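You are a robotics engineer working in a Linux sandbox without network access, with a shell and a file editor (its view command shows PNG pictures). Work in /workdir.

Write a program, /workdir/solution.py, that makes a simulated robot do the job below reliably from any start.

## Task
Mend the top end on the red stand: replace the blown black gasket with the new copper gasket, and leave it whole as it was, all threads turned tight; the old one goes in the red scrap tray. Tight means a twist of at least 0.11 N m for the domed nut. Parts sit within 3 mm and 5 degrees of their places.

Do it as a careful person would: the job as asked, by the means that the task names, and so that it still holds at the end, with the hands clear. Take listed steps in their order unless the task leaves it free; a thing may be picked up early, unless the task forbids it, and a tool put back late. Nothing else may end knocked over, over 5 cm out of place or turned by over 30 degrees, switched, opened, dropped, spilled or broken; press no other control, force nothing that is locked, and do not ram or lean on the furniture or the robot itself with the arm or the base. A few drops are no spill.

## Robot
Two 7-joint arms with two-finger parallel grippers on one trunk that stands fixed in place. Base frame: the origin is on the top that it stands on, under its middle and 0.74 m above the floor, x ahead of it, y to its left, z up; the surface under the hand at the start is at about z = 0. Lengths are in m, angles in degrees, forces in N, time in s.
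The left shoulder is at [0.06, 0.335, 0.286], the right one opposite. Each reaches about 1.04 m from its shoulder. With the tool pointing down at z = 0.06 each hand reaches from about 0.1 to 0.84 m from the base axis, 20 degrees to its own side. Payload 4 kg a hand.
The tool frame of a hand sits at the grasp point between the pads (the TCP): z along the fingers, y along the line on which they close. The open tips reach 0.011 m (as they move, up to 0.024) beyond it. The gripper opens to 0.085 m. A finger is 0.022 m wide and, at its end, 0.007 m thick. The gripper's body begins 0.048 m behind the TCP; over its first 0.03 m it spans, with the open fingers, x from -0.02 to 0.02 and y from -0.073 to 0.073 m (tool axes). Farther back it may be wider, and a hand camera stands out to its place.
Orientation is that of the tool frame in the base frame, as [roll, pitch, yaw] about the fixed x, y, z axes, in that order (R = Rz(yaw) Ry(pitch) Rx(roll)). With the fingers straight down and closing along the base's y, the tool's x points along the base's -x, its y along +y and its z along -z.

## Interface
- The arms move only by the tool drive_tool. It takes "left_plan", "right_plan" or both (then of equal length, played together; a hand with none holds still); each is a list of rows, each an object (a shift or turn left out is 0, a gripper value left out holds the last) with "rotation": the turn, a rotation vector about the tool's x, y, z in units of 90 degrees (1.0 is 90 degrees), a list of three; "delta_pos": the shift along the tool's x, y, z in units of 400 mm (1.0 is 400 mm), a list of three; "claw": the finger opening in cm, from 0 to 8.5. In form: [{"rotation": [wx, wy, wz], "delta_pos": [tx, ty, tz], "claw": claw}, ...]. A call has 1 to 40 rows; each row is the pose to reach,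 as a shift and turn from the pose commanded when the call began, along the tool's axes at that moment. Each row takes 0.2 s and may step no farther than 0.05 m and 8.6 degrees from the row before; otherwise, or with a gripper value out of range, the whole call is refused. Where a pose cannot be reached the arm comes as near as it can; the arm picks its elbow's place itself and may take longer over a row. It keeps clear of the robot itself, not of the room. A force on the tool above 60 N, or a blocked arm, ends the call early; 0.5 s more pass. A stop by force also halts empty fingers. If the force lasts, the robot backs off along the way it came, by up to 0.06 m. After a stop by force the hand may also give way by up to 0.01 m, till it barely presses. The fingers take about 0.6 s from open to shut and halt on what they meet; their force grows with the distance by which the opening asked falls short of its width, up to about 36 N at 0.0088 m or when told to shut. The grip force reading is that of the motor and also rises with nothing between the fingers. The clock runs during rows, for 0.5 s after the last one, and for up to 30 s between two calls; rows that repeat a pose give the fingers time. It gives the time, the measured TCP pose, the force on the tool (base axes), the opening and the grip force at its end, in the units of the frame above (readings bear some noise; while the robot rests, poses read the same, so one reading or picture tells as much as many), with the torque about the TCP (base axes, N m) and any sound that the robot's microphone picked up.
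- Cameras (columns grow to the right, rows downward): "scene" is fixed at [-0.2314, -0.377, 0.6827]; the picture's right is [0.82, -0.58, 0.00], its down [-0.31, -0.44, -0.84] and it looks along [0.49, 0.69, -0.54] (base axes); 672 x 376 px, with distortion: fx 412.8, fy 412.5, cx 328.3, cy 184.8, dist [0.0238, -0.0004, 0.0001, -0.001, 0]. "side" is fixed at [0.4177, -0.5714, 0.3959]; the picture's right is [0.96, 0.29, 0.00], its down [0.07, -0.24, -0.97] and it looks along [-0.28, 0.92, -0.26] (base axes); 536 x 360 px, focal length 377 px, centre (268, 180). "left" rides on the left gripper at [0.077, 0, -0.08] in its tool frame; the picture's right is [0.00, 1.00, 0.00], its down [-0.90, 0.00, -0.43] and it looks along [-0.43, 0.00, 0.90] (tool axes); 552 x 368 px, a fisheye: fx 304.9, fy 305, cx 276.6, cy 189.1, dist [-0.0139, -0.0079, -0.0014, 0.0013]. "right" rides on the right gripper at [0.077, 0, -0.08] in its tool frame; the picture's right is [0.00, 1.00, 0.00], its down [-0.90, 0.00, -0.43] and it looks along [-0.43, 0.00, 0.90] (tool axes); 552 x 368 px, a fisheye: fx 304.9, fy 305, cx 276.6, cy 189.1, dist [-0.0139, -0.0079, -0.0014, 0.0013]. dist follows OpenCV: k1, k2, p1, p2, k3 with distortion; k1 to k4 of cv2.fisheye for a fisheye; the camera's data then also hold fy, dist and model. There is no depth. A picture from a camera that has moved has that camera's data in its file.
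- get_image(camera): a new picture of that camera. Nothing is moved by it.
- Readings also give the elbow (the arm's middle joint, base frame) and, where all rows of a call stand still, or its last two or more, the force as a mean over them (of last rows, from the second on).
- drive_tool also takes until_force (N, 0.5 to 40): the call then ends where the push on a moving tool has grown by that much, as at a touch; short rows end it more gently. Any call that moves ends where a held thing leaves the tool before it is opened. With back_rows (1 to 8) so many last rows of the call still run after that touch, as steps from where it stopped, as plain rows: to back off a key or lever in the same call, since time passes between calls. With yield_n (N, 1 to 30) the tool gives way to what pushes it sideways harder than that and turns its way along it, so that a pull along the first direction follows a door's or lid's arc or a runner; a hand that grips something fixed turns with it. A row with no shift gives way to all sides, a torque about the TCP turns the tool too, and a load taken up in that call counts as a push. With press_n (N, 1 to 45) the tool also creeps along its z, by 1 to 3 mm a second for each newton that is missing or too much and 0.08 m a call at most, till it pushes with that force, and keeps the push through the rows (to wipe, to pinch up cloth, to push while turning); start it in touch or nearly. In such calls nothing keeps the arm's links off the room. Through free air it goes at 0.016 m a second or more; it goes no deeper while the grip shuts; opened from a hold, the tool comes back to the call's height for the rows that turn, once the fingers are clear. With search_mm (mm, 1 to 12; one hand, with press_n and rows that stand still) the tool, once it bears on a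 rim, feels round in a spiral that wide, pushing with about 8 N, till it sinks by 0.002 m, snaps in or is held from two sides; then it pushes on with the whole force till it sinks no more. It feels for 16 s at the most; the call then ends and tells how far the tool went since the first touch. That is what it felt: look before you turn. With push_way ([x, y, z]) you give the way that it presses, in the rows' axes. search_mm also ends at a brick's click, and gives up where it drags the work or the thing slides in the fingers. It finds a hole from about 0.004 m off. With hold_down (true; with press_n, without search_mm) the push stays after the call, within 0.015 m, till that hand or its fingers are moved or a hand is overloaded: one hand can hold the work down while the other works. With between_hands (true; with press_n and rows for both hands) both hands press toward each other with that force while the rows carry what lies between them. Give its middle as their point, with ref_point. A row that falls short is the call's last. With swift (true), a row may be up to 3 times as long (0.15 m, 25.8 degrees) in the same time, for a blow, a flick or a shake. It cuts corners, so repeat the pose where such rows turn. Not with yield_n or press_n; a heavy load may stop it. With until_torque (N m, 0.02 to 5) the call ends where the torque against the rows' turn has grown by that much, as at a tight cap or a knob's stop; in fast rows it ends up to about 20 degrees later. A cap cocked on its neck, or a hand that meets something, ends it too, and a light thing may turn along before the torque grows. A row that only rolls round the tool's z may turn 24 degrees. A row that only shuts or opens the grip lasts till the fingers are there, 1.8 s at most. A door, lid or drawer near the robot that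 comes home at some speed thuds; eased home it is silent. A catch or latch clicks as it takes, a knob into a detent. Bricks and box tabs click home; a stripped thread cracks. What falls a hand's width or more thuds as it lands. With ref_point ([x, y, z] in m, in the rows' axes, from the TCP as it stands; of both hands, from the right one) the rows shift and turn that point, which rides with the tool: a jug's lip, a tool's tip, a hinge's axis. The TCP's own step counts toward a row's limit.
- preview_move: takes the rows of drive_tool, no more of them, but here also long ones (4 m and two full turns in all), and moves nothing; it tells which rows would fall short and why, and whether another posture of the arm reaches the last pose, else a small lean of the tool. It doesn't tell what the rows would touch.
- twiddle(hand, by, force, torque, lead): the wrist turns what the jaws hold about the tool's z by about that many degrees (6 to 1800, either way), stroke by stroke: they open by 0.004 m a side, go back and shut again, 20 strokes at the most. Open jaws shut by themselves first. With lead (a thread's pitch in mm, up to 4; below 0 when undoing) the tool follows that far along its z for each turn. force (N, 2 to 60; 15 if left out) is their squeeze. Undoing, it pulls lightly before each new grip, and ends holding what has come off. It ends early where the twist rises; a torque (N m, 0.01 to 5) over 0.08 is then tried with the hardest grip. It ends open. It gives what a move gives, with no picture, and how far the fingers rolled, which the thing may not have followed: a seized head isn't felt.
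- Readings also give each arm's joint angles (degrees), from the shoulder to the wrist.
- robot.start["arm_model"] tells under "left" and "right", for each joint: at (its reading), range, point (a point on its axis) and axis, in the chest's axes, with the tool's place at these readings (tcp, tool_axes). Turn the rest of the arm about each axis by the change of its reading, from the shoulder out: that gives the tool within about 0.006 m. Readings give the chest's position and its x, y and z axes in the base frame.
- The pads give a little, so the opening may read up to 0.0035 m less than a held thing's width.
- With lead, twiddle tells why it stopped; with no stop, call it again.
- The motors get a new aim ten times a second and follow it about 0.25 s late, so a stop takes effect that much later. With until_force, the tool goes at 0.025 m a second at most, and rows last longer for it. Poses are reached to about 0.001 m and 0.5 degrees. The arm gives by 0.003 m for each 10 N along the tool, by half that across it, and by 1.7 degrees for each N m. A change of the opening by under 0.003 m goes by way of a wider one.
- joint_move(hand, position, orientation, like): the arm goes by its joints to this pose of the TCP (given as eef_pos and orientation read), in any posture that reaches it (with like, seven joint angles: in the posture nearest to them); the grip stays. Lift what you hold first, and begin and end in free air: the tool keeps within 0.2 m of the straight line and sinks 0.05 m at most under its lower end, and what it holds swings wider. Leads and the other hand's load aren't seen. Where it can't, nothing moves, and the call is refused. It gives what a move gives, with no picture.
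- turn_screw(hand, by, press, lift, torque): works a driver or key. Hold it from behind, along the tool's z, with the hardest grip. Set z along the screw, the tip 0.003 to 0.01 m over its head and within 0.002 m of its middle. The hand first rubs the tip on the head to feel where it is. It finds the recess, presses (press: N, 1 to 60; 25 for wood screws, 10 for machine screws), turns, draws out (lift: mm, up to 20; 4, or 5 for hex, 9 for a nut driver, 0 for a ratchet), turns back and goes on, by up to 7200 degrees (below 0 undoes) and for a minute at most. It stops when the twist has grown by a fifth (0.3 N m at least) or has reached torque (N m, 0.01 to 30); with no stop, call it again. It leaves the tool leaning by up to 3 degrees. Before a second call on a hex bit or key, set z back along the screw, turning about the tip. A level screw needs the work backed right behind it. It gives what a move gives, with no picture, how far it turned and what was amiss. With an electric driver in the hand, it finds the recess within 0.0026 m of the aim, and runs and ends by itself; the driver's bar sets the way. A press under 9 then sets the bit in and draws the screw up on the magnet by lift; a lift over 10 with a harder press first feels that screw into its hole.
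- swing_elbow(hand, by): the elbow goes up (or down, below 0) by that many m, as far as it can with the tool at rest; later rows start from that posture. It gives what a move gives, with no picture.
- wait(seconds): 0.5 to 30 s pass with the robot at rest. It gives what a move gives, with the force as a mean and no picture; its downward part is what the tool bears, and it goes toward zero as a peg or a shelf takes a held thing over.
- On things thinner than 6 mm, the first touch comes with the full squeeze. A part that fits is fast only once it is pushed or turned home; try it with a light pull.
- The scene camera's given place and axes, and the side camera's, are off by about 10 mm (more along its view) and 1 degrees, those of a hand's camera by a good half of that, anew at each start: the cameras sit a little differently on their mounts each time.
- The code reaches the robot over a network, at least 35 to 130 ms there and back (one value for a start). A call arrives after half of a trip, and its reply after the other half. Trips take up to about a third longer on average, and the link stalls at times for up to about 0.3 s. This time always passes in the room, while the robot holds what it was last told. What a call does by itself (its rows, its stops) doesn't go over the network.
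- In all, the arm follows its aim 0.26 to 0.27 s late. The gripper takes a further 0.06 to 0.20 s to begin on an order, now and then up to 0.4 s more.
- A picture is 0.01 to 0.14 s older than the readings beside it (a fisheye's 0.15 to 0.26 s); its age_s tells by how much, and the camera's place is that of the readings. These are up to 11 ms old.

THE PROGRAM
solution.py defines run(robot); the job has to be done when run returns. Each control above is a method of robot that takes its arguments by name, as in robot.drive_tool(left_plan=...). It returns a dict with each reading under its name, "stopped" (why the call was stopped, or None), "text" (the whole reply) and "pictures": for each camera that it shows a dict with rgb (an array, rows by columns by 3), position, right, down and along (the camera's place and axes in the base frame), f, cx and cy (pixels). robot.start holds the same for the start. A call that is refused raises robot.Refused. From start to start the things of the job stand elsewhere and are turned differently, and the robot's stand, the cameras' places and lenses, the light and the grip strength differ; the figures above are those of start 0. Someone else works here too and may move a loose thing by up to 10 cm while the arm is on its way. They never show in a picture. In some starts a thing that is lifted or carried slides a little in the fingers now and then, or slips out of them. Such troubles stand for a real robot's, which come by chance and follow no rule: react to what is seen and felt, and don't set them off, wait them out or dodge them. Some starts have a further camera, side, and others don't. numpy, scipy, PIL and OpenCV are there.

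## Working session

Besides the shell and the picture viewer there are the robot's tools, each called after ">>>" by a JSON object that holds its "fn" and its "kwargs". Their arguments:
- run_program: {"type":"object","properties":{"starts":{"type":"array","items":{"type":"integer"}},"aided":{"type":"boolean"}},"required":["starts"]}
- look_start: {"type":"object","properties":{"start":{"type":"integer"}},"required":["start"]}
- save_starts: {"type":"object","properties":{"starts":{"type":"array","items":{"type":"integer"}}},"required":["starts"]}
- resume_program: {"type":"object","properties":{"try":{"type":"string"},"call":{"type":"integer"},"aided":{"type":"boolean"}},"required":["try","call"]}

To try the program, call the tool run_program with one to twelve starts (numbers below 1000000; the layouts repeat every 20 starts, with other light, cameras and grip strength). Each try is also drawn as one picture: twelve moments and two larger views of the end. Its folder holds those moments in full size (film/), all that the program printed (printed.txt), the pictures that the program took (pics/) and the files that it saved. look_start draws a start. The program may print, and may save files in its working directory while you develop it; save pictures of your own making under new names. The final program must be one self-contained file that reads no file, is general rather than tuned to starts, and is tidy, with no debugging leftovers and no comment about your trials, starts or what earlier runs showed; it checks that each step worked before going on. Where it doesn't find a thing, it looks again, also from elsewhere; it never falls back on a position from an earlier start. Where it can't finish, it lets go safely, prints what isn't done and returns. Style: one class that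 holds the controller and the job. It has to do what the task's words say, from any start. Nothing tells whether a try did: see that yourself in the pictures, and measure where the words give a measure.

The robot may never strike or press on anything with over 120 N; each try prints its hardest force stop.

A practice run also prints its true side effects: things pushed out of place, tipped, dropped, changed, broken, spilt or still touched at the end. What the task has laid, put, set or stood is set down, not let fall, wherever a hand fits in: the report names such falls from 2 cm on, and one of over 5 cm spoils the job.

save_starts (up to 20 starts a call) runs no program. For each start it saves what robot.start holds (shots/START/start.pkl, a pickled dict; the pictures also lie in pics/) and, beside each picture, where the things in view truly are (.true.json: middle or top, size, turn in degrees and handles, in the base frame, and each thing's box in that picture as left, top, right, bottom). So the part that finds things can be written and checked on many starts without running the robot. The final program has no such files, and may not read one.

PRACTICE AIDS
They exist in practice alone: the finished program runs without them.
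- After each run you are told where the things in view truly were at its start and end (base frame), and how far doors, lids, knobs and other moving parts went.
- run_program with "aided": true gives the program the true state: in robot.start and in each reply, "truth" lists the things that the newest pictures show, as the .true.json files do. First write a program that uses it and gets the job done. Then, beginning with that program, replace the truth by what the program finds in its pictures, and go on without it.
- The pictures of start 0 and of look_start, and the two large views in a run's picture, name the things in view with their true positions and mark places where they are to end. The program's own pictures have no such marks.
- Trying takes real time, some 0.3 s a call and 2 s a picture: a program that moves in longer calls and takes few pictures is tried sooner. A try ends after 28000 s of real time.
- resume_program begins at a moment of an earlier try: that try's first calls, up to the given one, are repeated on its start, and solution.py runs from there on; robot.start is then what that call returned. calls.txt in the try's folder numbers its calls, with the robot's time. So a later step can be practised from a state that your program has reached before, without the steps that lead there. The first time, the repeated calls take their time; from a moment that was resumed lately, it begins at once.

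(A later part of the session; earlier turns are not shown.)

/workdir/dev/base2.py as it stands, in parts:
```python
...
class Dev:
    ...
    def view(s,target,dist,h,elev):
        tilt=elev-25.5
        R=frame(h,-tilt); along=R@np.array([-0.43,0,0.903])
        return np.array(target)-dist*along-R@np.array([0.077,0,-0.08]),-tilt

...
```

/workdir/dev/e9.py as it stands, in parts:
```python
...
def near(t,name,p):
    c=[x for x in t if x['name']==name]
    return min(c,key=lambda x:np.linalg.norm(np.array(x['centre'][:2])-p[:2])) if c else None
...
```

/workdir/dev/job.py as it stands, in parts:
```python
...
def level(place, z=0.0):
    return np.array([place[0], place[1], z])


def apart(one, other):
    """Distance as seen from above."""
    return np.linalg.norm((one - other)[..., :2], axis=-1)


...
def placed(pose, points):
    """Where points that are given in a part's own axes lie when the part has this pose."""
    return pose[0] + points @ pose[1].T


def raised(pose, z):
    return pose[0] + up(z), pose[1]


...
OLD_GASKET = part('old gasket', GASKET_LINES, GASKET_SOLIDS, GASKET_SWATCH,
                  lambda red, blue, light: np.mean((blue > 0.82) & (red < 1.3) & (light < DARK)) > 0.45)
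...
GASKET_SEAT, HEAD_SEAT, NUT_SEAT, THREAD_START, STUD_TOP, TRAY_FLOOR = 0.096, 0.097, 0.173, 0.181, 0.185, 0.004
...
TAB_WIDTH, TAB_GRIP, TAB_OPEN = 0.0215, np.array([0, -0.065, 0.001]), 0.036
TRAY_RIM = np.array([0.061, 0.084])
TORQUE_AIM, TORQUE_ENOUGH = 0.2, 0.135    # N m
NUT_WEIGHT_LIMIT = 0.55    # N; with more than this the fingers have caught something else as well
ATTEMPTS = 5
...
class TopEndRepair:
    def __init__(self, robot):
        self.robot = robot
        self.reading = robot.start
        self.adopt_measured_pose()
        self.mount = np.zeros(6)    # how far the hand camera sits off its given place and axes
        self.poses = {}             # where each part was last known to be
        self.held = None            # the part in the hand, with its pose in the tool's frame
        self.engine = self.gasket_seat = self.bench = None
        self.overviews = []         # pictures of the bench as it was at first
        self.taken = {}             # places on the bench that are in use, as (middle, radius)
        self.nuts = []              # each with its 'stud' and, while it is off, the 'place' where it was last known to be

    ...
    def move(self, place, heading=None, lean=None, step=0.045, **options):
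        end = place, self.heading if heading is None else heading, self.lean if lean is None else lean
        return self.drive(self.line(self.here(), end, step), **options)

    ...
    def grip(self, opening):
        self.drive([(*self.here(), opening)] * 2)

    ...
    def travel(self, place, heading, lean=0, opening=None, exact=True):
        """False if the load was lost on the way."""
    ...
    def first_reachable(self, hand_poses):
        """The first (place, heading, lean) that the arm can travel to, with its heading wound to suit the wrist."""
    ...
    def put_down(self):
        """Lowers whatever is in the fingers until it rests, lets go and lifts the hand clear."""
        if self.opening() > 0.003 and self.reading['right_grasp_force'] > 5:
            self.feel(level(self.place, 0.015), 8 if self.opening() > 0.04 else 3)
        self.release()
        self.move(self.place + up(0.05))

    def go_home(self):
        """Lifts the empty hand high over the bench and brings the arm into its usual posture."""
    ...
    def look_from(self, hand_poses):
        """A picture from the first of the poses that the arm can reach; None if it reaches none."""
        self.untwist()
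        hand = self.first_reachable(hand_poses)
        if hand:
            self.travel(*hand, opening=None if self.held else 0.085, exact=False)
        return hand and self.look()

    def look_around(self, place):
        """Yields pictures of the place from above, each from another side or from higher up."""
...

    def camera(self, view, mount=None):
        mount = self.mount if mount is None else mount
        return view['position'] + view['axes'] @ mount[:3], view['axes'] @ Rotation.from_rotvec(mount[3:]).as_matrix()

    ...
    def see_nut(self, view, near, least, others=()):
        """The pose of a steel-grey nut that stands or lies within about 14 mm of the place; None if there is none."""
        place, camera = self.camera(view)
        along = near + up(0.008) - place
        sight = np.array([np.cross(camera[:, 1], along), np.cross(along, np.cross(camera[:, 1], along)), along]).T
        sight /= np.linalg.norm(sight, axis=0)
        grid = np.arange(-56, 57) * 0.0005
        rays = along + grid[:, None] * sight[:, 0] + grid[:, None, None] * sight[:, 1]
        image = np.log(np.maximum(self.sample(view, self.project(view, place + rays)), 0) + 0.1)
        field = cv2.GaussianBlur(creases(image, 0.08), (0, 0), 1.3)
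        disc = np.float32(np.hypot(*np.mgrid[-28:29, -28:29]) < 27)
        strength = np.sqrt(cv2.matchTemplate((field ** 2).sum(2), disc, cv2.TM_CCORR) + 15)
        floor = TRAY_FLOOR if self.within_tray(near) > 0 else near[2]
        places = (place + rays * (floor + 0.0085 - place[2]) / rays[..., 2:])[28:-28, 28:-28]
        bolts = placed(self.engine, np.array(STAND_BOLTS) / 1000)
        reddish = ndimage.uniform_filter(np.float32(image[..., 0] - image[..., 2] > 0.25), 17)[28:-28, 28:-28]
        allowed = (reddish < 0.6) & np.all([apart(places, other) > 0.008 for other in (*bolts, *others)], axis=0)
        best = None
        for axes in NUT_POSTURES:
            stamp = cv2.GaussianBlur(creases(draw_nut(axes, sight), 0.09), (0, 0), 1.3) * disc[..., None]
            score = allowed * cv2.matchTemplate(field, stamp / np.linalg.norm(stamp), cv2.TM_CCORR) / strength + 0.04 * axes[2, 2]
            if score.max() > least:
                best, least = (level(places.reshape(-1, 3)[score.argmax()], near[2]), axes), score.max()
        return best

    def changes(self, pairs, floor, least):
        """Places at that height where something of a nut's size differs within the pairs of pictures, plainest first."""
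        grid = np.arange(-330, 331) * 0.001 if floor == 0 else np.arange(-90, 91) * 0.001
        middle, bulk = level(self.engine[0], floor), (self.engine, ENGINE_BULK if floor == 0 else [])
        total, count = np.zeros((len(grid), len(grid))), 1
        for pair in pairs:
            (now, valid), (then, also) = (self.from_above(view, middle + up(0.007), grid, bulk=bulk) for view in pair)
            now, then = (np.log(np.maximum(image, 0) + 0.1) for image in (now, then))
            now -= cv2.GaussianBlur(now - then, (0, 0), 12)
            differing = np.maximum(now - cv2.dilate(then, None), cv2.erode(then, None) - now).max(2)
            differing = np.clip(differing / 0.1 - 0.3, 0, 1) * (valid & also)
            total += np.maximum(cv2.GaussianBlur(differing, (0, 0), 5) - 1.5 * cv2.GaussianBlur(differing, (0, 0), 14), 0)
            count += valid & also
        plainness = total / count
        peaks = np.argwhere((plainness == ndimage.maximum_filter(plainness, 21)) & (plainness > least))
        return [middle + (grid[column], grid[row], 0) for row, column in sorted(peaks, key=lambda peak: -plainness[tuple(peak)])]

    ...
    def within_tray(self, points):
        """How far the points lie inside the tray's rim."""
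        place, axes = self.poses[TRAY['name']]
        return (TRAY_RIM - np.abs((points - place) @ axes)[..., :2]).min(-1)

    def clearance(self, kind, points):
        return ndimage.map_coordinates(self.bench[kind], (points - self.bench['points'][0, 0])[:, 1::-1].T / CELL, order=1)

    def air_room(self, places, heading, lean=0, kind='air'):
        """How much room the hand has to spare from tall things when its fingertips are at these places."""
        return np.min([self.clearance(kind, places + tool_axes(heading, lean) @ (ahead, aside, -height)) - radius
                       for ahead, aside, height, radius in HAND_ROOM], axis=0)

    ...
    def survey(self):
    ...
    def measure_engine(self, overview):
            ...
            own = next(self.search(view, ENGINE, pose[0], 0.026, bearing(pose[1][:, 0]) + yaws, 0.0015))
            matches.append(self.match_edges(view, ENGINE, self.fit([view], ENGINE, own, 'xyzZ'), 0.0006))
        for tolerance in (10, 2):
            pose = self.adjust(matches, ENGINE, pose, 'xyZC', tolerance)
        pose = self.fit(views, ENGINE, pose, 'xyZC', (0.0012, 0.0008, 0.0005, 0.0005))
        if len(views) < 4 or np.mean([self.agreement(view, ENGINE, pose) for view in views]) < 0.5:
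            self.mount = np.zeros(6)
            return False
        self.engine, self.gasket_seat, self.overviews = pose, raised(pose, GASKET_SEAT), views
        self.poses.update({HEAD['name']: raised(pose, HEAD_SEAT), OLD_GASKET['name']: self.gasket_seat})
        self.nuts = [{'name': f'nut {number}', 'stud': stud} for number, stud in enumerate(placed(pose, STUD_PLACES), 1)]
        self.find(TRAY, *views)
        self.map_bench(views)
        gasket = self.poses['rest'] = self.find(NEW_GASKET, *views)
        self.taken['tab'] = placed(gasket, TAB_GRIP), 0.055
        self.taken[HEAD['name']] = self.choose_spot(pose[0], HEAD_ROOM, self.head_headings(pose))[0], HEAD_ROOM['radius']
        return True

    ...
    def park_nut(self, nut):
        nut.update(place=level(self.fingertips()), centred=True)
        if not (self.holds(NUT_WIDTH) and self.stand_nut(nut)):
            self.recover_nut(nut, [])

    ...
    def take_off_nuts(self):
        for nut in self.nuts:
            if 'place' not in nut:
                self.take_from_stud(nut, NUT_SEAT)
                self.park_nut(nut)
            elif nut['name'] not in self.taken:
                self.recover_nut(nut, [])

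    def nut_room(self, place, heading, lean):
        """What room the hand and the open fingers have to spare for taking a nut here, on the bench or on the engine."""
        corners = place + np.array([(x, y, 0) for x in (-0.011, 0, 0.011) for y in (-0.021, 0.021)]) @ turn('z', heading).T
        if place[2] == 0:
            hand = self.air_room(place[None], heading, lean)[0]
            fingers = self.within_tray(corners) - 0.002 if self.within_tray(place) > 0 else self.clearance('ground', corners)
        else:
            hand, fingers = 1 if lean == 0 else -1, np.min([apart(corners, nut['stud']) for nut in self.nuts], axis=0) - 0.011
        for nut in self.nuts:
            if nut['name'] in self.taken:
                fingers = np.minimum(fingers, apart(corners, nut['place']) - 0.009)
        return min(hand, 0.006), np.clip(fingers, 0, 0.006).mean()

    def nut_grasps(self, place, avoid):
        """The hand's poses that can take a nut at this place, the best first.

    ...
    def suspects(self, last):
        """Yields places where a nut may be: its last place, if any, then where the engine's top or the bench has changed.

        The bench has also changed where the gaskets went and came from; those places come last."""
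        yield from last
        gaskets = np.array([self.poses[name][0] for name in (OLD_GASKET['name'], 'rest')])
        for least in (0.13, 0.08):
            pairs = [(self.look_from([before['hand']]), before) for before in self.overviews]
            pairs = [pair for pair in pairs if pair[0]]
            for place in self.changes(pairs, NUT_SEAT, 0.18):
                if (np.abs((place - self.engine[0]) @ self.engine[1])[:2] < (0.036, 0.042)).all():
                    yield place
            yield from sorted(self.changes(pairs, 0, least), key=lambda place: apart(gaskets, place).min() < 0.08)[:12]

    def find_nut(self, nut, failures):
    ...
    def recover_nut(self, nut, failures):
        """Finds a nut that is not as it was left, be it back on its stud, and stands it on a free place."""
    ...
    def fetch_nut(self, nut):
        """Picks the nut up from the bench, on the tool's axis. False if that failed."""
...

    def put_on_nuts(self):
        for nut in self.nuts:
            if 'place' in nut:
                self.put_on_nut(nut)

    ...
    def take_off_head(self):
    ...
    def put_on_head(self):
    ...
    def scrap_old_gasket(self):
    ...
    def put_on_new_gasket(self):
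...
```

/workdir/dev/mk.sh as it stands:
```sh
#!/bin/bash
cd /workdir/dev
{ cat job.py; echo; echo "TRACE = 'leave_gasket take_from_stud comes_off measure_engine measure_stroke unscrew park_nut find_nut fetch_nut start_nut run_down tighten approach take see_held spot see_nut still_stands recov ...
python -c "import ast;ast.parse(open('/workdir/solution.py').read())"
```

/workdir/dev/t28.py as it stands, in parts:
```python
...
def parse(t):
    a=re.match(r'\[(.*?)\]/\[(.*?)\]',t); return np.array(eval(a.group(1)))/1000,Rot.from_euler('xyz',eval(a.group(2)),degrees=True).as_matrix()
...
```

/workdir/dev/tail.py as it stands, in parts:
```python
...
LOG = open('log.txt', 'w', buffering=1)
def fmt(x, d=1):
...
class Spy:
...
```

View /tmp/rails.png

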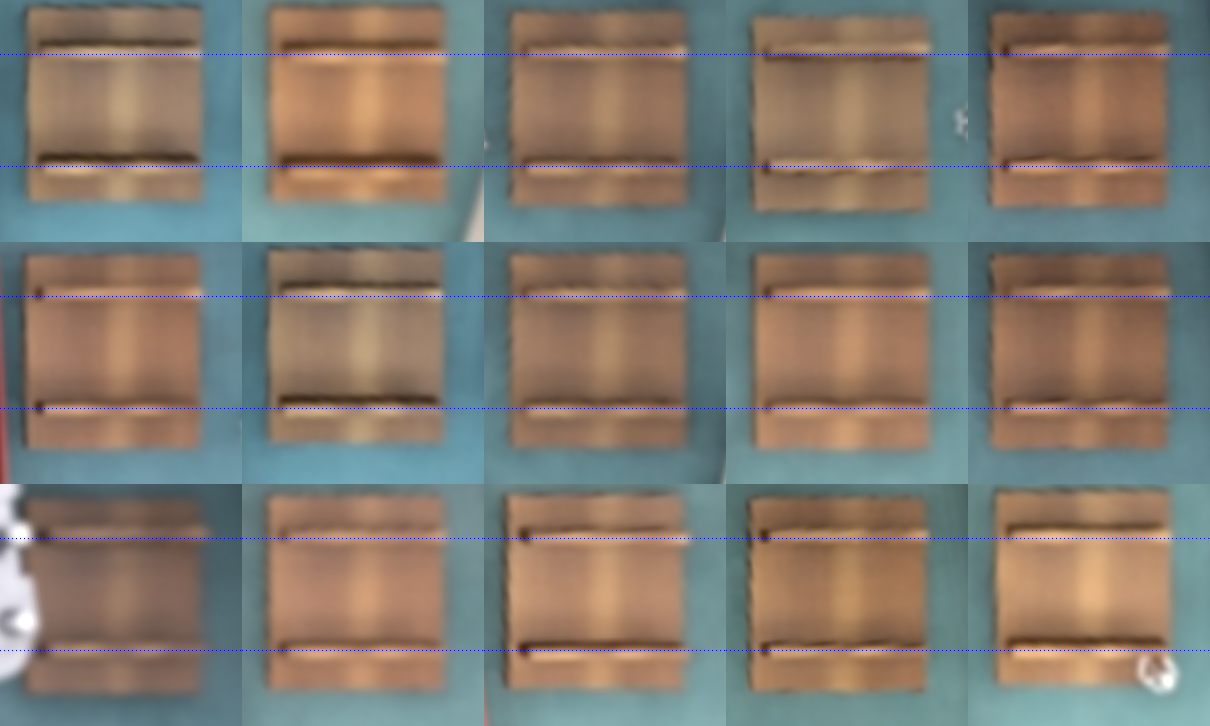

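```bash
cd /workdir/dev; python - <<'E'
s=open('job.py').read()
def rep(a,b):
    global s
    assert s.count(a)==1,(a,s.count(a)); s=s.replace(a,b)
rep("""TRAY_RIM = np.array([0.061, 0.084])
""","""TRAY_RIM = np.array([0.061, 0.084])
REST_MIDDLE, REST_EDGE, REST_RAILS, REST_FLOOR = np.array([0, 0.006, 0]), np.array([0.045, 0.05]), 0.029, 0.006
""")
rep("""        self.overviews = []         # pictures of the bench as it was at first
""","""        self.overviews = []         # sets of pictures of the bench: as it was at first, and once the gaskets are changed
""")
rep("""pose, raised(pose, GASKET_SEAT), views
""","""pose, raised(pose, GASKET_SEAT), [views]
""")
rep("""    def camera(self, view, mount=None):
""","""    def look_over(self):
        \"\"\"Pictures of the bench from the same poses as those of the first overview.\"\"\"
        return [self.look_from([view['hand']]) for view in self.overviews[0]]

    def camera(self, view, mount=None):
""")
rep("""        floor = TRAY_FLOOR if self.within_tray(near) > 0 else near[2]
""","""        floor = near[2] or (TRAY_FLOOR if self.within_tray(near) > 0 else REST_FLOOR if self.on_rest(near) else 0)
""")
rep("""    def changes(self, pairs, floor, least):
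        \"\"\"Places at that height where something of a nut's size differs within the pairs of pictures, plainest first.\"\"\"
""","""    def changes(self, views, earlier, floor, least):
        \"\"\"Places at that height where something of a nut's size differs from the earlier pictures, plainest first.\"\"\"
""")
rep("""        for pair in pairs:
            (now, valid)""","""        for pair in filter(all, zip(views, earlier)):
            (now, valid)""")
rep("""    def clearance(self, kind, points):
""","""    def in_rest_axes(self, points):
        place, axes = self.poses['rest']
        return (points - place) @ axes - REST_MIDDLE

    def on_rest(self, place):
        return (np.abs(self.in_rest_axes(place)[:2]) < REST_EDGE).all()

    def clearance(self, kind, points):
""")
rep("""        if place[2] == 0:
            hand = self.air_room(place[None], heading, lean)[0]
            fingers = self.within_tray(corners) - 0.002 if self.within_tray(place) > 0 else self.clearance('ground', corners)
        else:
            hand, fingers = 1 if lean == 0 else -1, np.min([apart(corners, nut['stud']) for nut in self.nuts], axis=0) - 0.011
""","""        hand = self.air_room(place[None], heading, lean)[0]
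        if place[2] > 0:
            hand, fingers = 1 if lean == 0 else -1, np.min([apart(corners, nut['stud']) for nut in self.nuts], axis=0) - 0.011
        elif self.within_tray(place) > 0:
            fingers = self.within_tray(corners) - 0.002
        elif self.on_rest(place):
            beyond_rails = np.abs(self.in_rest_axes(np.vstack([place, corners]))[:, 1]) - REST_RAILS
            fingers = np.sign(beyond_rails[0]) * beyond_rails[1:] - 0.003
        else:
            fingers = self.clearance('ground', corners)
""")
rep("""        The bench has also changed where the gaskets went and came from; those places come last.\"\"\"
        yield from last
        gaskets = np.array([self.poses[name][0] for name in (OLD_GASKET['name'], 'rest')])
        for least in (0.13, 0.08):
            pairs = [(self.look_from([before['hand']]), before) for before in self.overviews]
            pairs = [pair for pair in pairs if pair[0]]
            for place in self.changes(pairs, NUT_SEAT, 0.18):
                if (np.abs((place - self.engine[0]) @ self.engine[1])[:2] < (0.036, 0.042)).all():
                    yield place
            yield from sorted(self.changes(pairs, 0, least), key=lambda place: apart(gaskets, place).min() < 0.08)[:12]
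""","""        Where the gaskets went and came from, a nut stands out only against the later overview.\"\"\"
        def by_gaskets(place):
            return min(apart(place, self.poses[name][0]) for name in (OLD_GASKET['name'], 'rest')) < 0.08

        yield from last
        first, *later = self.overviews
        for least in (0.13, 0.08):
            views = self.look_over()
            for place in self.changes(views, first, NUT_SEAT, 0.18):
                if (np.abs((place - self.engine[0]) @ self.engine[1])[:2] < (0.036, 0.042)).all():
                    yield place
            recent = [place for earlier in later for place in self.changes(views, earlier, 0, least) if by_gaskets(place)]
            yield from sorted(recent + self.changes(views, first, 0, least), key=by_gaskets)[:14]
""")
rep("""    def put_on_nuts(self):
""","""    def put_on_nuts(self):
        if len(self.overviews) < 2:
            self.overviews.append(self.look_over())
""")
open('job.py','w').write(s)
E
awk 'length>130' job.py; grep -n "overviews\|self.changes" job.py
cat > x16.py <<'E'

class Dropper(TopEndRepair):
    """Does the first part of the job without the nuts' threads, then drops a nut on the rest or in the tray."""
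def run(robot):
    spy = Spy(robot); c = Dropper(spy); rng = np.random.default_rng(int(robot.start['pictures']['right']['rgb'].sum()) % 100000)
    try:
        c.survey(); c.take_off_nuts(); c.take_off_head(); c.scrap_old_gasket(); c.put_on_new_gasket(); c.put_on_head()
        c.overviews.append(c.look_over())
        for i, nut in enumerate(c.nuts):
            while not c.fetch_nut(nut): pass
            if i % 2 == 0: spot = placed(c.poses['rest'], np.array([rng.uniform(-.04, .04), rng.uniform(-.04, .05), 0]))
            else: spot = placed(c.poses['old gasket'], np.array([rng.uniform(-.035, .035), rng.uniform(-.04, .045), 0]))
            hand = c.first_reachable(c.nut_grasps(level(spot), []))
            if not hand: print('no way to drop'); c.park_nut(nut); continue
            c.travel(level(hand[0], 0.07), *hand[1:]); c.grip(0.03); c.grip(0.0)
            print('DROP', i, fmt(spot), file=LOG); c.move(level(c.place, 0.2))
            nut.update(place=level(c.engine[0] + 4 * (nut['stud'] - c.engine[0])), centred=False)
            try: c.recover_nut(nut, [(level(c.engine[0]), 0)]); print('recovered', i, fmt(spot))
            except RuntimeError as e:
                print('FAILED', i, fmt(spot), e); c.put_down(); c.go_home(); c.taken[nut['name']] = level(spot), 0.016; nut['place'] = level(spot)
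        c.move(level(c.place, 0.3)); next(c.look_around(c.engine[0]))
    except Exception as e:
        print(repr(e)); print(traceback.format_exc(), file=LOG)
E
./mk.sh right_nut stand_nut changes; cat x16.py >> ../solution.py; python -c "import ast;ast.parse(open('/workdir/solution.py').read())"
```

```text
208:        self.overviews = []         # sets of pictures of the bench: as it was at first, and once the gaskets are changed
474:        return [self.look_from([view['hand']]) for view in self.overviews[0]]
853:        self.engine, self.gasket_seat, self.overviews = pose, raised(pose, GASKET_SEAT), [views]
994:        first, *later = self.overviews
997:            for place in self.changes(views, first, NUT_SEAT, 0.18):
1000:            recent = [place for earlier in later for place in self.changes(views, earlier, 0, least) if by_gaskets(place)]
1001:            yield from sorted(recent + self.changes(views, first, 0, least), key=by_gaskets)[:14]
1176:        if len(self.overviews) < 2:
1177:            self.overviews.append(self.look_over())
```

```bash
cd /workdir/dev; sed -i 's/c.recover_nut(nut, \[(level(c.engine\[0\]), 0)\])/c.recover_nut(nut, [])/' x16.py; ./mk.sh right_nut stand_nut; cat x16.py >> ../solution.py; python -c "import ast;ast.parse(open('/workdir/solution.py').read())"; cp job_v13.py /workdir/dev/solution_verified_v13.py
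```

```text
(no output)
```

>>> {"fn": "run_program", "kwargs": {"starts": [218,103,105,107,109,112,116,119]}}

```text
start 218: the program ran to its end; ended at 1285 s after 717 calls; force stops 0; side effects: none; picture: runs/049_start218/film.png
truly, at the start (base frame, m): new copper gasket middle [0.306, -0.068, 0.021], turned -86.0 degrees; finned cylinder head middle [0.184, 0.108, 0.129], turned -90.0 degrees; camshaft middle [0.185, 0.115, 0.151], turned -90.0 degrees; rocker carrier middle [0.185, 0.105, 0.162], turned -90.0 degrees; domed nut middle [0.161, 0.134, 0.182], turned -90.0 degrees; domed nut middle [0.209, 0.134, 0.182], turned -90.0 degrees; domed nut middle [0.161, 0.076, 0.182], turned -90.0 degrees; domed nut middle [0.209, 0.076, 0.182], turned -90.0 degrees; blown black gasket middle [0.185, 0.095, 0.097], turned -90.0 degrees; scrap tray top [0.172, -0.085, 0.004], turned -90.0 degrees; top end leaflet middle [0.49, 0.128, 0.133], turned -93.0 degrees; wooden gasket rest middle [0.305, -0.052, 0.01], turned -86.0 degrees; red scrap tray middle [0.172, -0.085, 0.012], turned -90.0 degrees; ramp plate middle [0.35, -0.25, 0.007], turned -90.0 degrees; steel parts pan middle [0.315, 0.28, 0.008], turned -90.0 degrees; black starter ratchet middle [0.25, -0.25, 0.005], turned -90.0 degrees
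truly, at the end (base frame, m): new copper gasket middle [0.185, 0.094, 0.097], turned -90.0 degrees; finned cylinder head middle [0.184, 0.109, 0.129], turned -89.0 degrees; camshaft middle [0.185, 0.116, 0.151], turned -89.0 degrees; rocker carrier middle [0.185, 0.105, 0.162], turned -90.0 degrees; domed nut middle [0.293, 0.169, 0.009], turned 1.0 degrees; domed nut middle [0.339, 0.172, 0.009], turned -44.0 degrees; domed nut middle [0.295, 0.085, 0.009], turned -150.0 degrees; domed nut middle [0.293, 0.024, 0.009], turned -153.0 degrees; blown black gasket middle [0.172, -0.094, 0.005], turned 90.0 degrees; scrap tray top [0.172, -0.085, 0.004], turned -90.0 degrees; wooden gasket rest middle [0.305, -0.051, 0.01], turned -85.0 degrees; red scrap tray middle [0.172, -0.085, 0.012], turned -90.0 degrees; top end leaflet middle [0.49, 0.128, 0.133], turned -93.0 degrees; steel parts pan middle [0.315, 0.28, 0.008], turned -90.0 degrees; beige shorts middle [0.038, 0.611, 0.028], its own corners (two of the hem, then the upper outer ends) [[-0.037, 0.603, 0.001], [0.053, 0.704, 0.002], [0.003, 0.661, 0.023], [0.137, 0.65, 0.001]], the middle of its top edge [0.099, 0.665, 0.017], 20% lying open; long steel sleeve middle [0.175, -0.255, 0.02], turned -90.0 degrees
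The new gasket has slipped out of the fingers.
nut 1 is not where it should be: looking for it.
The nut has slipped out of the fingers.
recovered 0 [284.7,-68.3,22.9]
nut 2 is not where it should be: looking for it.
recovered 1 [164.0,-117.7,3.0]
nut 3 is not where it should be: looking for it.
recovered 2 [308.1,-76.9,22.9]
nut 4 is not where it should be: looking for it.
recovered 3 [177.2,-128.4,3.0]

start 103: the program ran to its end; ended at 1261 s after 659 calls; force stops 0; side effects: none; picture: runs/049_start103/film.png
truly, at the start (base frame, m): new copper gasket middle [0.423, 0.019, 0.021], turned -80.0 degrees; finned cylinder head middle [0.284, 0.109, 0.129], turned -90.0 degrees; camshaft middle [0.285, 0.115, 0.151], turned -90.0 degrees; rocker carrier middle [0.285, 0.105, 0.162], turned -90.0 degrees; domed nut middle [0.261, 0.134, 0.182], turned -90.0 degrees; domed nut middle [0.309, 0.134, 0.182], turned -90.0 degrees; domed nut middle [0.261, 0.076, 0.182], turned -90.0 degrees; domed nut middle [0.309, 0.076, 0.182], turned -90.0 degrees; blown black gasket middle [0.285, 0.095, 0.097], turned -90.0 degrees; scrap tray top [0.272, -0.085, 0.004], turned -90.0 degrees; red scrap tray middle [0.272, -0.085, 0.012], turned -90.0 degrees; wooden gasket rest middle [0.421, 0.034, 0.01], turned -80.0 degrees; top end leaflet middle [0.61, 0.065, 0.133], turned -86.0 degrees; long steel sleeve middle [0.275, -0.255, 0.02], turned -90.0 degrees; steel parts pan middle [0.415, 0.28, 0.008], turned -90.0 degrees; black starter ratchet middle [0.35, -0.25, 0.005], turned -90.0 degrees
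truly, at the end (base frame, m): new copper gasket middle [0.286, 0.094, 0.097], turned -90.0 degrees; finned cylinder head middle [0.285, 0.109, 0.129], turned -90.0 degrees; camshaft middle [0.286, 0.115, 0.151], turned -90.0 degrees; rocker carrier middle [0.286, 0.105, 0.162], turned -90.0 degrees; domed nut middle [0.287, 0.228, 0.009], turned 1.0 degrees; domed nut middle [0.389, 0.172, 0.009], turned -92.0 degrees; domed nut middle [0.173, -0.011, 0.009], turned -75.0 degrees; domed nut middle [0.424, -0.13, 0.009], turned -154.0 degrees; blown black gasket middle [0.272, -0.076, 0.005], turned -90.0 degrees; scrap tray top [0.272, -0.085, 0.004], turned -90.0 degrees; wooden gasket rest middle [0.419, 0.036, 0.01], turned -80.0 degrees; red scrap tray middle [0.272, -0.085, 0.012], turned -90.0 degrees; top end leaflet middle [0.61, 0.065, 0.133], turned -86.0 degrees; steel parts pan middle [0.415, 0.28, 0.008], turned -90.0 degrees; beige shorts middle [0.137, 0.611, 0.028], its own corners (two of the hem, then the upper outer ends) [[0.063, 0.603, 0.001], [0.153, 0.704, 0.002], [0.103, 0.661, 0.023], [0.237, 0.65, 0.001]], the middle of its top edge [0.199, 0.665, 0.017], 20% lying open
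nut 1 is not where it should be: looking for it.
recovered 0 [390.5,10.5,24.2]
nut 2 is not where it should be: looking for it.
recovered 1 [299.4,-72.1,3.1]
nut 3 is not where it should be: looking for it.
recovered 2 [423.2,44.3,24.2]
nut 4 is not where it should be: looking for it.
recovered 3 [251.7,-72.7,3.1]

start 105: the program ran to its end; ended at 1211 s after 637 calls; force stops 0; side effects: none; picture: runs/049_start105/film.png
truly, at the start (base frame, m): new copper gasket middle [0.326, 0.077, 0.021], turned -89.0 degrees; finned cylinder head middle [0.184, 0.209, 0.129], turned -90.0 degrees; camshaft middle [0.185, 0.215, 0.151], turned -90.0 degrees; rocker carrier middle [0.185, 0.205, 0.162], turned -90.0 degrees; domed nut middle [0.161, 0.234, 0.182], turned -90.0 degrees; domed nut middle [0.209, 0.234, 0.182], turned -90.0 degrees; domed nut middle [0.161, 0.176, 0.182], turned -90.0 degrees; domed nut middle [0.209, 0.176, 0.182], turned -90.0 degrees; blown black gasket middle [0.185, 0.195, 0.097], turned -90.0 degrees; scrap tray top [0.172, 0.015, 0.004], turned -90.0 degrees; wooden gasket rest middle [0.325, 0.092, 0.01], turned -89.0 degrees; top end leaflet middle [0.513, 0.25, 0.133], turned -86.0 degrees; red scrap tray middle [0.172, 0.015, 0.012], turned -90.0 degrees; steel parts pan middle [0.315, 0.38, 0.008], turned -90.0 degrees; ramp plate middle [0.35, -0.15, 0.007], turned -90.0 degrees; black starter ratchet middle [0.25, -0.15, 0.005], turned -90.0 degrees
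truly, at the end (base frame, m): new copper gasket middle [0.185, 0.194, 0.097], turned -89.0 degrees; finned cylinder head middle [0.184, 0.209, 0.129], turned -90.0 degrees; camshaft middle [0.185, 0.216, 0.151], turned -90.0 degrees; rocker carrier middle [0.185, 0.206, 0.162], turned -90.0 degrees; domed nut middle [0.296, 0.219, 0.009], turned 150.0 degrees; domed nut middle [0.354, 0.182, 0.009], turned 149.0 degrees; domed nut middle [0.282, -0.048, 0.009], turned 15.0 degrees; domed nut middle [0.319, 0.181, 0.009], turned 15.0 degrees; blown black gasket middle [0.173, 0.024, 0.005], turned -90.0 degrees; scrap tray top [0.171, 0.015, 0.004], turned -90.0 degrees; steel parts pan middle [0.315, 0.38, 0.008], turned -90.0 degrees; wooden gasket rest middle [0.326, 0.093, 0.01], turned -89.0 degrees; red scrap tray middle [0.171, 0.015, 0.012], turned -90.0 degrees; top end leaflet middle [0.513, 0.25, 0.133], turned -86.0 degrees; beige shorts middle [0.037, 0.711, 0.028], its own corners (two of the hem, then the upper outer ends) [[-0.037, 0.703, 0.001], [0.053, 0.804, 0.002], [0.003, 0.761, 0.023], [0.137, 0.75, 0.001]], the middle of its top edge [0.099, 0.765, 0.017], 20% lying open
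nut 1 is not where it should be: looking for it.
The nut has slipped out of the fingers.
recovered 0 [362.3,105.3,23.8]
nut 2 is not where it should be: looking for it.
recovered 1 [195.9,71.8,3.1]
nut 3 is not where it should be: looking for it.
recovered 2 [301.2,124.5,23.8]
nut 4 is not where it should be: looking for it.
recovered 3 [139.9,32.2,3.1]

start 107: the program ran to its end; ended at 1505 s after 805 calls; force stops 0; side effects: none; picture: runs/049_start107/film.png
truly, at the start (base frame, m): new copper gasket middle [0.412, 0.085, 0.021], turned -90.0 degrees; finned cylinder head middle [0.284, 0.208, 0.129], turned -90.0 degrees; camshaft middle [0.285, 0.215, 0.151], turned -90.0 degrees; rocker carrier middle [0.285, 0.205, 0.162], turned -90.0 degrees; domed nut middle [0.261, 0.234, 0.182], turned -90.0 degrees; domed nut middle [0.309, 0.234, 0.182], turned -90.0 degrees; domed nut middle [0.261, 0.176, 0.182], turned -90.0 degrees; domed nut middle [0.309, 0.176, 0.182], turned -90.0 degrees; blown black gasket middle [0.285, 0.195, 0.097], turned -90.0 degrees; scrap tray top [0.272, 0.015, 0.004], turned -90.0 degrees; wooden gasket rest middle [0.412, 0.1, 0.01], turned -90.0 degrees; red scrap tray middle [0.272, 0.015, 0.012], turned -90.0 degrees; top end leaflet middle [0.585, 0.192, 0.133], turned -91.0 degrees; long steel sleeve middle [0.275, -0.155, 0.02], turned -90.0 degrees; black starter ratchet middle [0.35, -0.15, 0.005], turned -90.0 degrees
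truly, at the end (base frame, m): new copper gasket middle [0.285, 0.195, 0.097], turned -90.0 degrees; finned cylinder head middle [0.283, 0.209, 0.129], turned -90.0 degrees; camshaft middle [0.284, 0.216, 0.151], turned -90.0 degrees; rocker carrier middle [0.285, 0.205, 0.162], turned -90.0 degrees; domed nut middle [0.175, 0.116, 0.009], turned -73.0 degrees; domed nut middle [0.418, 0.174, 0.009], turned -54.0 degrees; domed nut middle [0.167, 0.059, 0.009], turned -76.0 degrees; domed nut middle [0.387, -0.047, 0.009], turned -165.0 degrees; blown black gasket middle [0.272, 0.024, 0.005], turned -91.0 degrees; scrap tray top [0.272, 0.015, 0.004], turned -90.0 degrees; wooden gasket rest middle [0.413, 0.1, 0.01], turned -91.0 degrees; top end leaflet middle [0.585, 0.192, 0.133], turned -91.0 degrees; red scrap tray middle [0.272, 0.015, 0.012], turned -90.0 degrees; steel parts pan middle [0.415, 0.38, 0.008], turned -90.0 degrees; beige shorts middle [0.138, 0.711, 0.028], its own corners (two of the hem, then the upper outer ends) [[0.063, 0.703, 0.001], [0.153, 0.804, 0.002], [0.103, 0.761, 0.023], [0.237, 0.75, 0.001]], the middle of its top edge [0.199, 0.765, 0.017], 20% lying open
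nut 1 is not where it should be: looking for it.
recovered 0 [445.3,107.2,23.8]
nut 2 is not where it should be: looking for it.
recovered 1 [279.1,71.4,3.2]
nut 3 is not where it should be: looking for it.
The nut has slipped out of the fingers.
recovered 2 [375.4,134.7,23.8]
nut 4 is not where it should be: looking for it.
recovered 3 [258.2,75.7,3.2]

start 109: the program ran to its end; ended at 1287 s after 640 calls; force stops 0; side effects: none; picture: runs/049_start109/film.png
truly, at the start (base frame, m): new copper gasket middle [0.429, 0.062, 0.021], turned -99.0 degrees; finned cylinder head middle [0.284, 0.109, 0.129], turned -90.0 degrees; camshaft middle [0.285, 0.115, 0.151], turned -90.0 degrees; rocker carrier middle [0.285, 0.105, 0.162], turned -90.0 degrees; domed nut middle [0.261, 0.134, 0.182], turned -90.0 degrees; domed nut middle [0.309, 0.134, 0.182], turned -90.0 degrees; domed nut middle [0.261, 0.076, 0.182], turned -90.0 degrees; domed nut middle [0.309, 0.076, 0.182], turned -90.0 degrees; blown black gasket middle [0.285, 0.095, 0.097], turned -90.0 degrees; scrap tray top [0.272, -0.085, 0.004], turned -90.0 degrees; steel parts pan middle [0.415, 0.28, 0.008], turned -90.0 degrees; top end leaflet middle [0.618, 0.146, 0.133], turned -90.0 degrees; wooden gasket rest middle [0.431, 0.078, 0.01], turned -99.0 degrees; ramp plate middle [0.45, -0.25, 0.007], turned -90.0 degrees; red scrap tray middle [0.272, -0.085, 0.012], turned -90.0 degrees; black starter ratchet middle [0.35, -0.25, 0.005], turned -90.0 degrees
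truly, at the end (base frame, m): new copper gasket middle [0.284, 0.095, 0.097], turned -90.0 degrees; finned cylinder head middle [0.284, 0.108, 0.129], turned -90.0 degrees; camshaft middle [0.285, 0.114, 0.151], turned -90.0 degrees; rocker carrier middle [0.285, 0.105, 0.162], turned -90.0 degrees; domed nut middle [0.289, 0.225, 0.009], turned -1.0 degrees; domed nut middle [0.394, 0.17, 0.009], turned 178.0 degrees; domed nut middle [0.169, -0.013, 0.009], turned -75.0 degrees; domed nut middle [0.385, -0.065, 0.009], turned -74.0 degrees; blown black gasket middle [0.27, -0.077, 0.005], turned -90.0 degrees; scrap tray top [0.272, -0.085, 0.004], turned -90.0 degrees; wooden gasket rest middle [0.424, 0.08, 0.01], turned -100.0 degrees; red scrap tray middle [0.272, -0.085, 0.012], turned -90.0 degrees; steel parts pan middle [0.415, 0.28, 0.008], turned -90.0 degrees; top end leaflet middle [0.618, 0.146, 0.133], turned -90.0 degrees; beige shorts middle [0.137, 0.611, 0.028], its own corners (two of the hem, then the upper outer ends) [[0.063, 0.603, 0.001], [0.153, 0.704, 0.002], [0.103, 0.661, 0.023], [0.237, 0.65, 0.001]], the middle of its top edge [0.199, 0.665, 0.017], 20% lying open
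nut 1 is not where it should be: looking for it.
recovered 0 [393.1,88.3,23.0]
nut 2 is not where it should be: looking for it.
recovered 1 [273.6,-106.1,3.7]
nut 3 is not where it should be: looking for it.
nut 3 is not where it should be: looking for it.
recovered 2 [468.3,115.9,23.0]
nut 4 is not where it should be: looking for it.
recovered 3 [259.2,-97.7,3.7]

start 112: the program ran to its end; ended at 1380 s after 737 calls; force stops 0; side effects: none; picture: runs/049_start112/film.png
truly, at the start (base frame, m): new copper gasket middle [0.32, -0.058, 0.021], turned -105.0 degrees; finned cylinder head middle [0.184, 0.108, 0.129], turned -90.0 degrees; camshaft middle [0.185, 0.115, 0.151], turned -90.0 degrees; rocker carrier middle [0.185, 0.105, 0.162], turned -90.0 degrees; domed nut middle [0.161, 0.134, 0.182], turned -90.0 degrees; domed nut middle [0.209, 0.134, 0.182], turned -90.0 degrees; domed nut middle [0.161, 0.076, 0.182], turned -90.0 degrees; domed nut middle [0.209, 0.076, 0.182], turned -90.0 degrees; blown black gasket middle [0.185, 0.095, 0.097], turned -90.0 degrees; scrap tray top [0.172, -0.085, 0.004], turned -90.0 degrees; top end leaflet middle [0.515, 0.119, 0.133], turned -89.0 degrees; steel parts pan middle [0.315, 0.28, 0.008], turned -90.0 degrees; folded grey shorts middle [0.342, 0.611, 0.024], turned 1.0 degrees; wooden gasket rest middle [0.324, -0.043, 0.01], turned -105.0 degrees
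truly, at the end (base frame, m): new copper gasket middle [0.184, 0.094, 0.097], turned -90.0 degrees; finned cylinder head middle [0.184, 0.108, 0.129], turned -91.0 degrees; camshaft middle [0.185, 0.114, 0.151], turned -91.0 degrees; rocker carrier middle [0.185, 0.104, 0.162], turned -90.0 degrees; domed nut middle [0.317, 0.14, 0.009], turned 15.0 degrees; domed nut middle [0.35, 0.174, 0.009], turned 97.0 degrees; domed nut middle [0.294, 0.1, 0.009], turned -29.0 degrees; domed nut middle [0.31, 0.044, 0.009], turned -135.0 degrees; blown black gasket middle [0.169, -0.09, 0.005], turned 90.0 degrees; scrap tray top [0.172, -0.085, 0.004], turned -90.0 degrees; steel parts pan middle [0.315, 0.28, 0.008], turned -90.0 degrees; wooden gasket rest middle [0.324, -0.043, 0.01], turned -105.0 degrees; red scrap tray middle [0.172, -0.085, 0.012], turned -90.0 degrees; top end leaflet middle [0.515, 0.119, 0.133], turned -89.0 degrees; beige shorts middle [0.038, 0.611, 0.028], its own corners (two of the hem, then the upper outer ends) [[-0.037, 0.603, 0.001], [0.053, 0.704, 0.002], [0.003, 0.661, 0.023], [0.137, 0.65, 0.001]], the middle of its top edge [0.099, 0.665, 0.017], 20% lying open
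nut 1 is not where it should be: looking for it.
recovered 0 [306.6,-44.3,22.6]
nut 2 is not where it should be: looking for it.
nut 2 is not where it should be: looking for it.
recovered 1 [175.4,-111.7,2.8]
nut 3 is not where it should be: looking for it.
recovered 2 [320.8,-10.3,22.6]
nut 4 is not where it should be: looking for it.
recovered 3 [167.1,-78.7,2.8]

start 116: the program ran to its end; ended at 1186 s after 598 calls; force stops 0; side effects: none; picture: runs/049_start116/film.png
truly, at the start (base frame, m): new copper gasket middle [0.346, 0.028, 0.021], turned -92.0 degrees; finned cylinder head middle [0.234, 0.208, 0.129], turned -90.0 degrees; camshaft middle [0.235, 0.215, 0.151], turned -90.0 degrees; rocker carrier middle [0.235, 0.205, 0.162], turned -90.0 degrees; domed nut middle [0.211, 0.234, 0.182], turned -90.0 degrees; domed nut middle [0.259, 0.234, 0.182], turned -90.0 degrees; domed nut middle [0.211, 0.176, 0.182], turned -90.0 degrees; domed nut middle [0.259, 0.176, 0.182], turned -90.0 degrees; blown black gasket middle [0.235, 0.195, 0.097], turned -90.0 degrees; scrap tray top [0.222, 0.015, 0.004], turned -90.0 degrees; top end leaflet middle [0.529, 0.251, 0.133], turned -91.0 degrees; wooden gasket rest middle [0.347, 0.043, 0.01], turned -92.0 degrees; ramp plate middle [0.4, -0.15, 0.007], turned -90.0 degrees; red scrap tray middle [0.222, 0.015, 0.012], turned -90.0 degrees; black starter ratchet middle [0.3, -0.15, 0.005], turned -90.0 degrees
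truly, at the end (base frame, m): new copper gasket middle [0.236, 0.195, 0.097], turned -90.0 degrees; finned cylinder head middle [0.233, 0.208, 0.129], turned -90.0 degrees; camshaft middle [0.234, 0.214, 0.151], turned -90.0 degrees; rocker carrier middle [0.234, 0.204, 0.162], turned -90.0 degrees; domed nut middle [0.345, 0.198, 0.009], turned -90.0 degrees; domed nut middle [0.372, 0.165, 0.009], turned -173.0 degrees; domed nut middle [0.12, 0.081, 0.009], turned -60.0 degrees; domed nut middle [0.338, 0.125, 0.009], turned 46.0 degrees; blown black gasket middle [0.222, 0.024, 0.005], turned -91.0 degrees; scrap tray top [0.222, 0.015, 0.004], turned -90.0 degrees; top end leaflet middle [0.529, 0.251, 0.133], turned -91.0 degrees; wooden gasket rest middle [0.349, 0.043, 0.01], turned -92.0 degrees; red scrap tray middle [0.222, 0.015, 0.012], turned -90.0 degrees; steel parts pan middle [0.365, 0.38, 0.008], turned -90.0 degrees; beige shorts middle [0.088, 0.711, 0.028], its own corners (two of the hem, then the upper outer ends) [[0.013, 0.703, 0.001], [0.103, 0.804, 0.002], [0.053, 0.761, 0.023], [0.187, 0.75, 0.001]], the middle of its top edge [0.149, 0.765, 0.017], 20% lying open
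nut 1 is not where it should be: looking for it.
recovered 0 [382.8,46.1,22.8]
nut 2 is not where it should be: looking for it.
recovered 1 [246.8,74.8,2.4]
nut 3 is not where it should be: looking for it.
recovered 2 [371.8,64.5,22.8]
nut 4 is not where it should be: looking for it.
recovered 3 [237.3,52.4,2.4]

start 119: the program ran to its end; ended at 1263 s after 659 calls; force stops 0; side effects: none; picture: runs/049_start119/film.png
truly, at the start (base frame, m): new copper gasket middle [0.389, -0.083, 0.021], turned -73.0 degrees; finned cylinder head middle [0.234, 0.108, 0.129], turned -90.0 degrees; camshaft middle [0.235, 0.115, 0.151], turned -90.0 degrees; rocker carrier middle [0.235, 0.105, 0.162], turned -90.0 degrees; domed nut middle [0.211, 0.134, 0.182], turned -90.0 degrees; domed nut middle [0.259, 0.134, 0.182], turned -90.0 degrees; domed nut middle [0.211, 0.076, 0.182], turned -90.0 degrees; domed nut middle [0.259, 0.076, 0.182], turned -90.0 degrees; blown black gasket middle [0.235, 0.095, 0.097], turned -90.0 degrees; scrap tray top [0.222, -0.085, 0.004], turned -90.0 degrees; steel parts pan middle [0.365, 0.28, 0.008], turned -90.0 degrees; top end leaflet middle [0.554, 0.035, 0.133], turned -90.0 degrees; wooden gasket rest middle [0.384, -0.069, 0.01], turned -73.0 degrees; red scrap tray middle [0.222, -0.085, 0.012], turned -90.0 degrees; ramp plate middle [0.4, -0.25, 0.007], turned -90.0 degrees
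truly, at the end (base frame, m): new copper gasket middle [0.234, 0.094, 0.097], turned -90.0 degrees; finned cylinder head middle [0.235, 0.108, 0.129], turned -90.0 degrees; camshaft middle [0.236, 0.115, 0.151], turned -90.0 degrees; rocker carrier middle [0.236, 0.104, 0.162], turned -90.0 degrees; domed nut middle [0.276, 0.228, 0.009], turned -17.0 degrees; domed nut middle [0.368, 0.172, 0.009], turned -117.0 degrees; domed nut middle [0.344, 0.056, 0.009], turned -31.0 degrees; domed nut middle [0.331, 0.004, 0.009], turned -135.0 degrees; blown black gasket middle [0.222, -0.089, 0.005], turned 89.0 degrees; scrap tray top [0.222, -0.085, 0.004], turned -90.0 degrees; steel parts pan middle [0.365, 0.28, 0.008], turned -90.0 degrees; red scrap tray middle [0.222, -0.085, 0.012], turned -90.0 degrees; top end leaflet middle [0.554, 0.035, 0.133], turned -90.0 degrees; wooden gasket rest middle [0.384, -0.07, 0.01], turned -73.0 degrees; beige shorts middle [0.088, 0.611, 0.028], its own corners (two of the hem, then the upper outer ends) [[0.013, 0.603, 0.001], [0.103, 0.704, 0.002], [0.053, 0.661, 0.023], [0.187, 0.65, 0.001]], the middle of its top edge [0.149, 0.665, 0.017], 20% lying open
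nut 1 is not where it should be: looking for it.
recovered 0 [367.3,-63.5,25.3]
nut 2 is not where it should be: looking for it.
recovered 1 [228.8,-71.1,2.5]
nut 3 is not where it should be: looking for it.
recovered 2 [366.2,-51.1,25.3]
nut 4 is not where it should be: looking for it.
recovered 3 [195.9,-61.5,2.5]
```

```bash
cd /workdir; cp dev/job.py dev/job_v14.py; cp dev/job.py solution.py; python - <<'E'
import ast,re
s=open('/workdir/solution.py').read(); t=ast.parse(s)
names=[n.name for n in ast.walk(t) if isinstance(n,ast.FunctionDef)]+[x.id for n in t.body if isinstance(n,ast.Assign) for tt in n.targets for x in ast.walk(tt) if isinstance(x,ast.Name)]
print('unused:',[n for n in names if len(re.findall(r'\b'+n+r'\b',s))<2], 'classes:',[n.name for n in t.body if isinstance(n,ast.ClassDef)], 'max line',max(map(len,s.splitlines())))
E
diff dev/job_v13.py solution.py
```

```text
unused: ['run', '__init__'] classes: ['TopEndRepair'] max line 130
181a182
> REST_MIDDLE, REST_EDGE, REST_RAILS, REST_FLOOR = np.array([0, 0.006, 0]), np.array([0.045, 0.05]), 0.029, 0.006
207c208
<         self.overviews = []         # pictures of the bench as it was at first
---
>         self.overviews = []         # sets of pictures of the bench: as it was at first, and once the gaskets are changed
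470a472,475
>     def look_over(self):
>         """Pictures of the bench from the same poses as those of the first overview."""
>         return [self.look_from([view['hand']]) for view in self.overviews[0]]
> 
675c680
<         floor = TRAY_FLOOR if self.within_tray(near) > 0 else near[2]
---
>         floor = near[2] or (TRAY_FLOOR if self.within_tray(near) > 0 else REST_FLOOR if self.on_rest(near) else 0)
688,689c693,694
<     def changes(self, pairs, floor, least):
<         """Places at that height where something of a nut's size differs within the pairs of pictures, plainest first."""
---
>     def changes(self, views, earlier, floor, least):
>         """Places at that height where something of a nut's size differs from the earlier pictures, plainest first."""
693c698
<         for pair in pairs:
---
>         for pair in filter(all, zip(views, earlier)):
740a746,752
>     def in_rest_axes(self, points):
>         place, axes = self.poses['rest']
>         return (points - place) @ axes - REST_MIDDLE
> 
>     def on_rest(self, place):
>         return (np.abs(self.in_rest_axes(place)[:2]) < REST_EDGE).all()
> 
841c853
<         self.engine, self.gasket_seat, self.overviews = pose, raised(pose, GASKET_SEAT), views
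---
>         self.engine, self.gasket_seat, self.overviews = pose, raised(pose, GASKET_SEAT), [views]
941,944c953,954
<         if place[2] == 0:
<             hand = self.air_room(place[None], heading, lean)[0]
<             fingers = self.within_tray(corners) - 0.002 if self.within_tray(place) > 0 else self.clearance('ground', corners)
<         else:
---
>         hand = self.air_room(place[None], heading, lean)[0]
>         if place[2] > 0:
945a956,962
>         elif self.within_tray(place) > 0:
>             fingers = self.within_tray(corners) - 0.002
>         elif self.on_rest(place):
>             beyond_rails = np.abs(self.in_rest_axes(np.vstack([place, corners]))[:, 1]) - REST_RAILS
>             fingers = np.sign(beyond_rails[0]) * beyond_rails[1:] - 0.003
>         else:
>             fingers = self.clearance('ground', corners)
972c989,992
<         The bench has also changed where the gaskets went and came from; those places come last."""
---
>         Where the gaskets went and came from, a nut stands out only against the later overview."""
>         def by_gaskets(place):
>             return min(apart(place, self.poses[name][0]) for name in (OLD_GASKET['name'], 'rest')) < 0.08
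> 
974c994
<         gaskets = np.array([self.poses[name][0] for name in (OLD_GASKET['name'], 'rest')])
---
>         first, *later = self.overviews
976,978c996,997
<             pairs = [(self.look_from([before['hand']]), before) for before in self.overviews]
<             pairs = [pair for pair in pairs if pair[0]]
<             for place in self.changes(pairs, NUT_SEAT, 0.18):
---
>             views = self.look_over()
>             for place in self.changes(views, first, NUT_SEAT, 0.18):
981c1000,1001
<             yield from sorted(self.changes(pairs, 0, least), key=lambda place: apart(gaskets, place).min() < 0.08)[:12]
---
>             recent = [place for earlier in later for place in self.changes(views, earlier, 0, least) if by_gaskets(place)]
>             yield from sorted(recent + self.changes(views, first, 0, least), key=by_gaskets)[:14]
1155a1176,1177
>         if len(self.overviews) < 2:
>             self.overviews.append(self.look_over())
```

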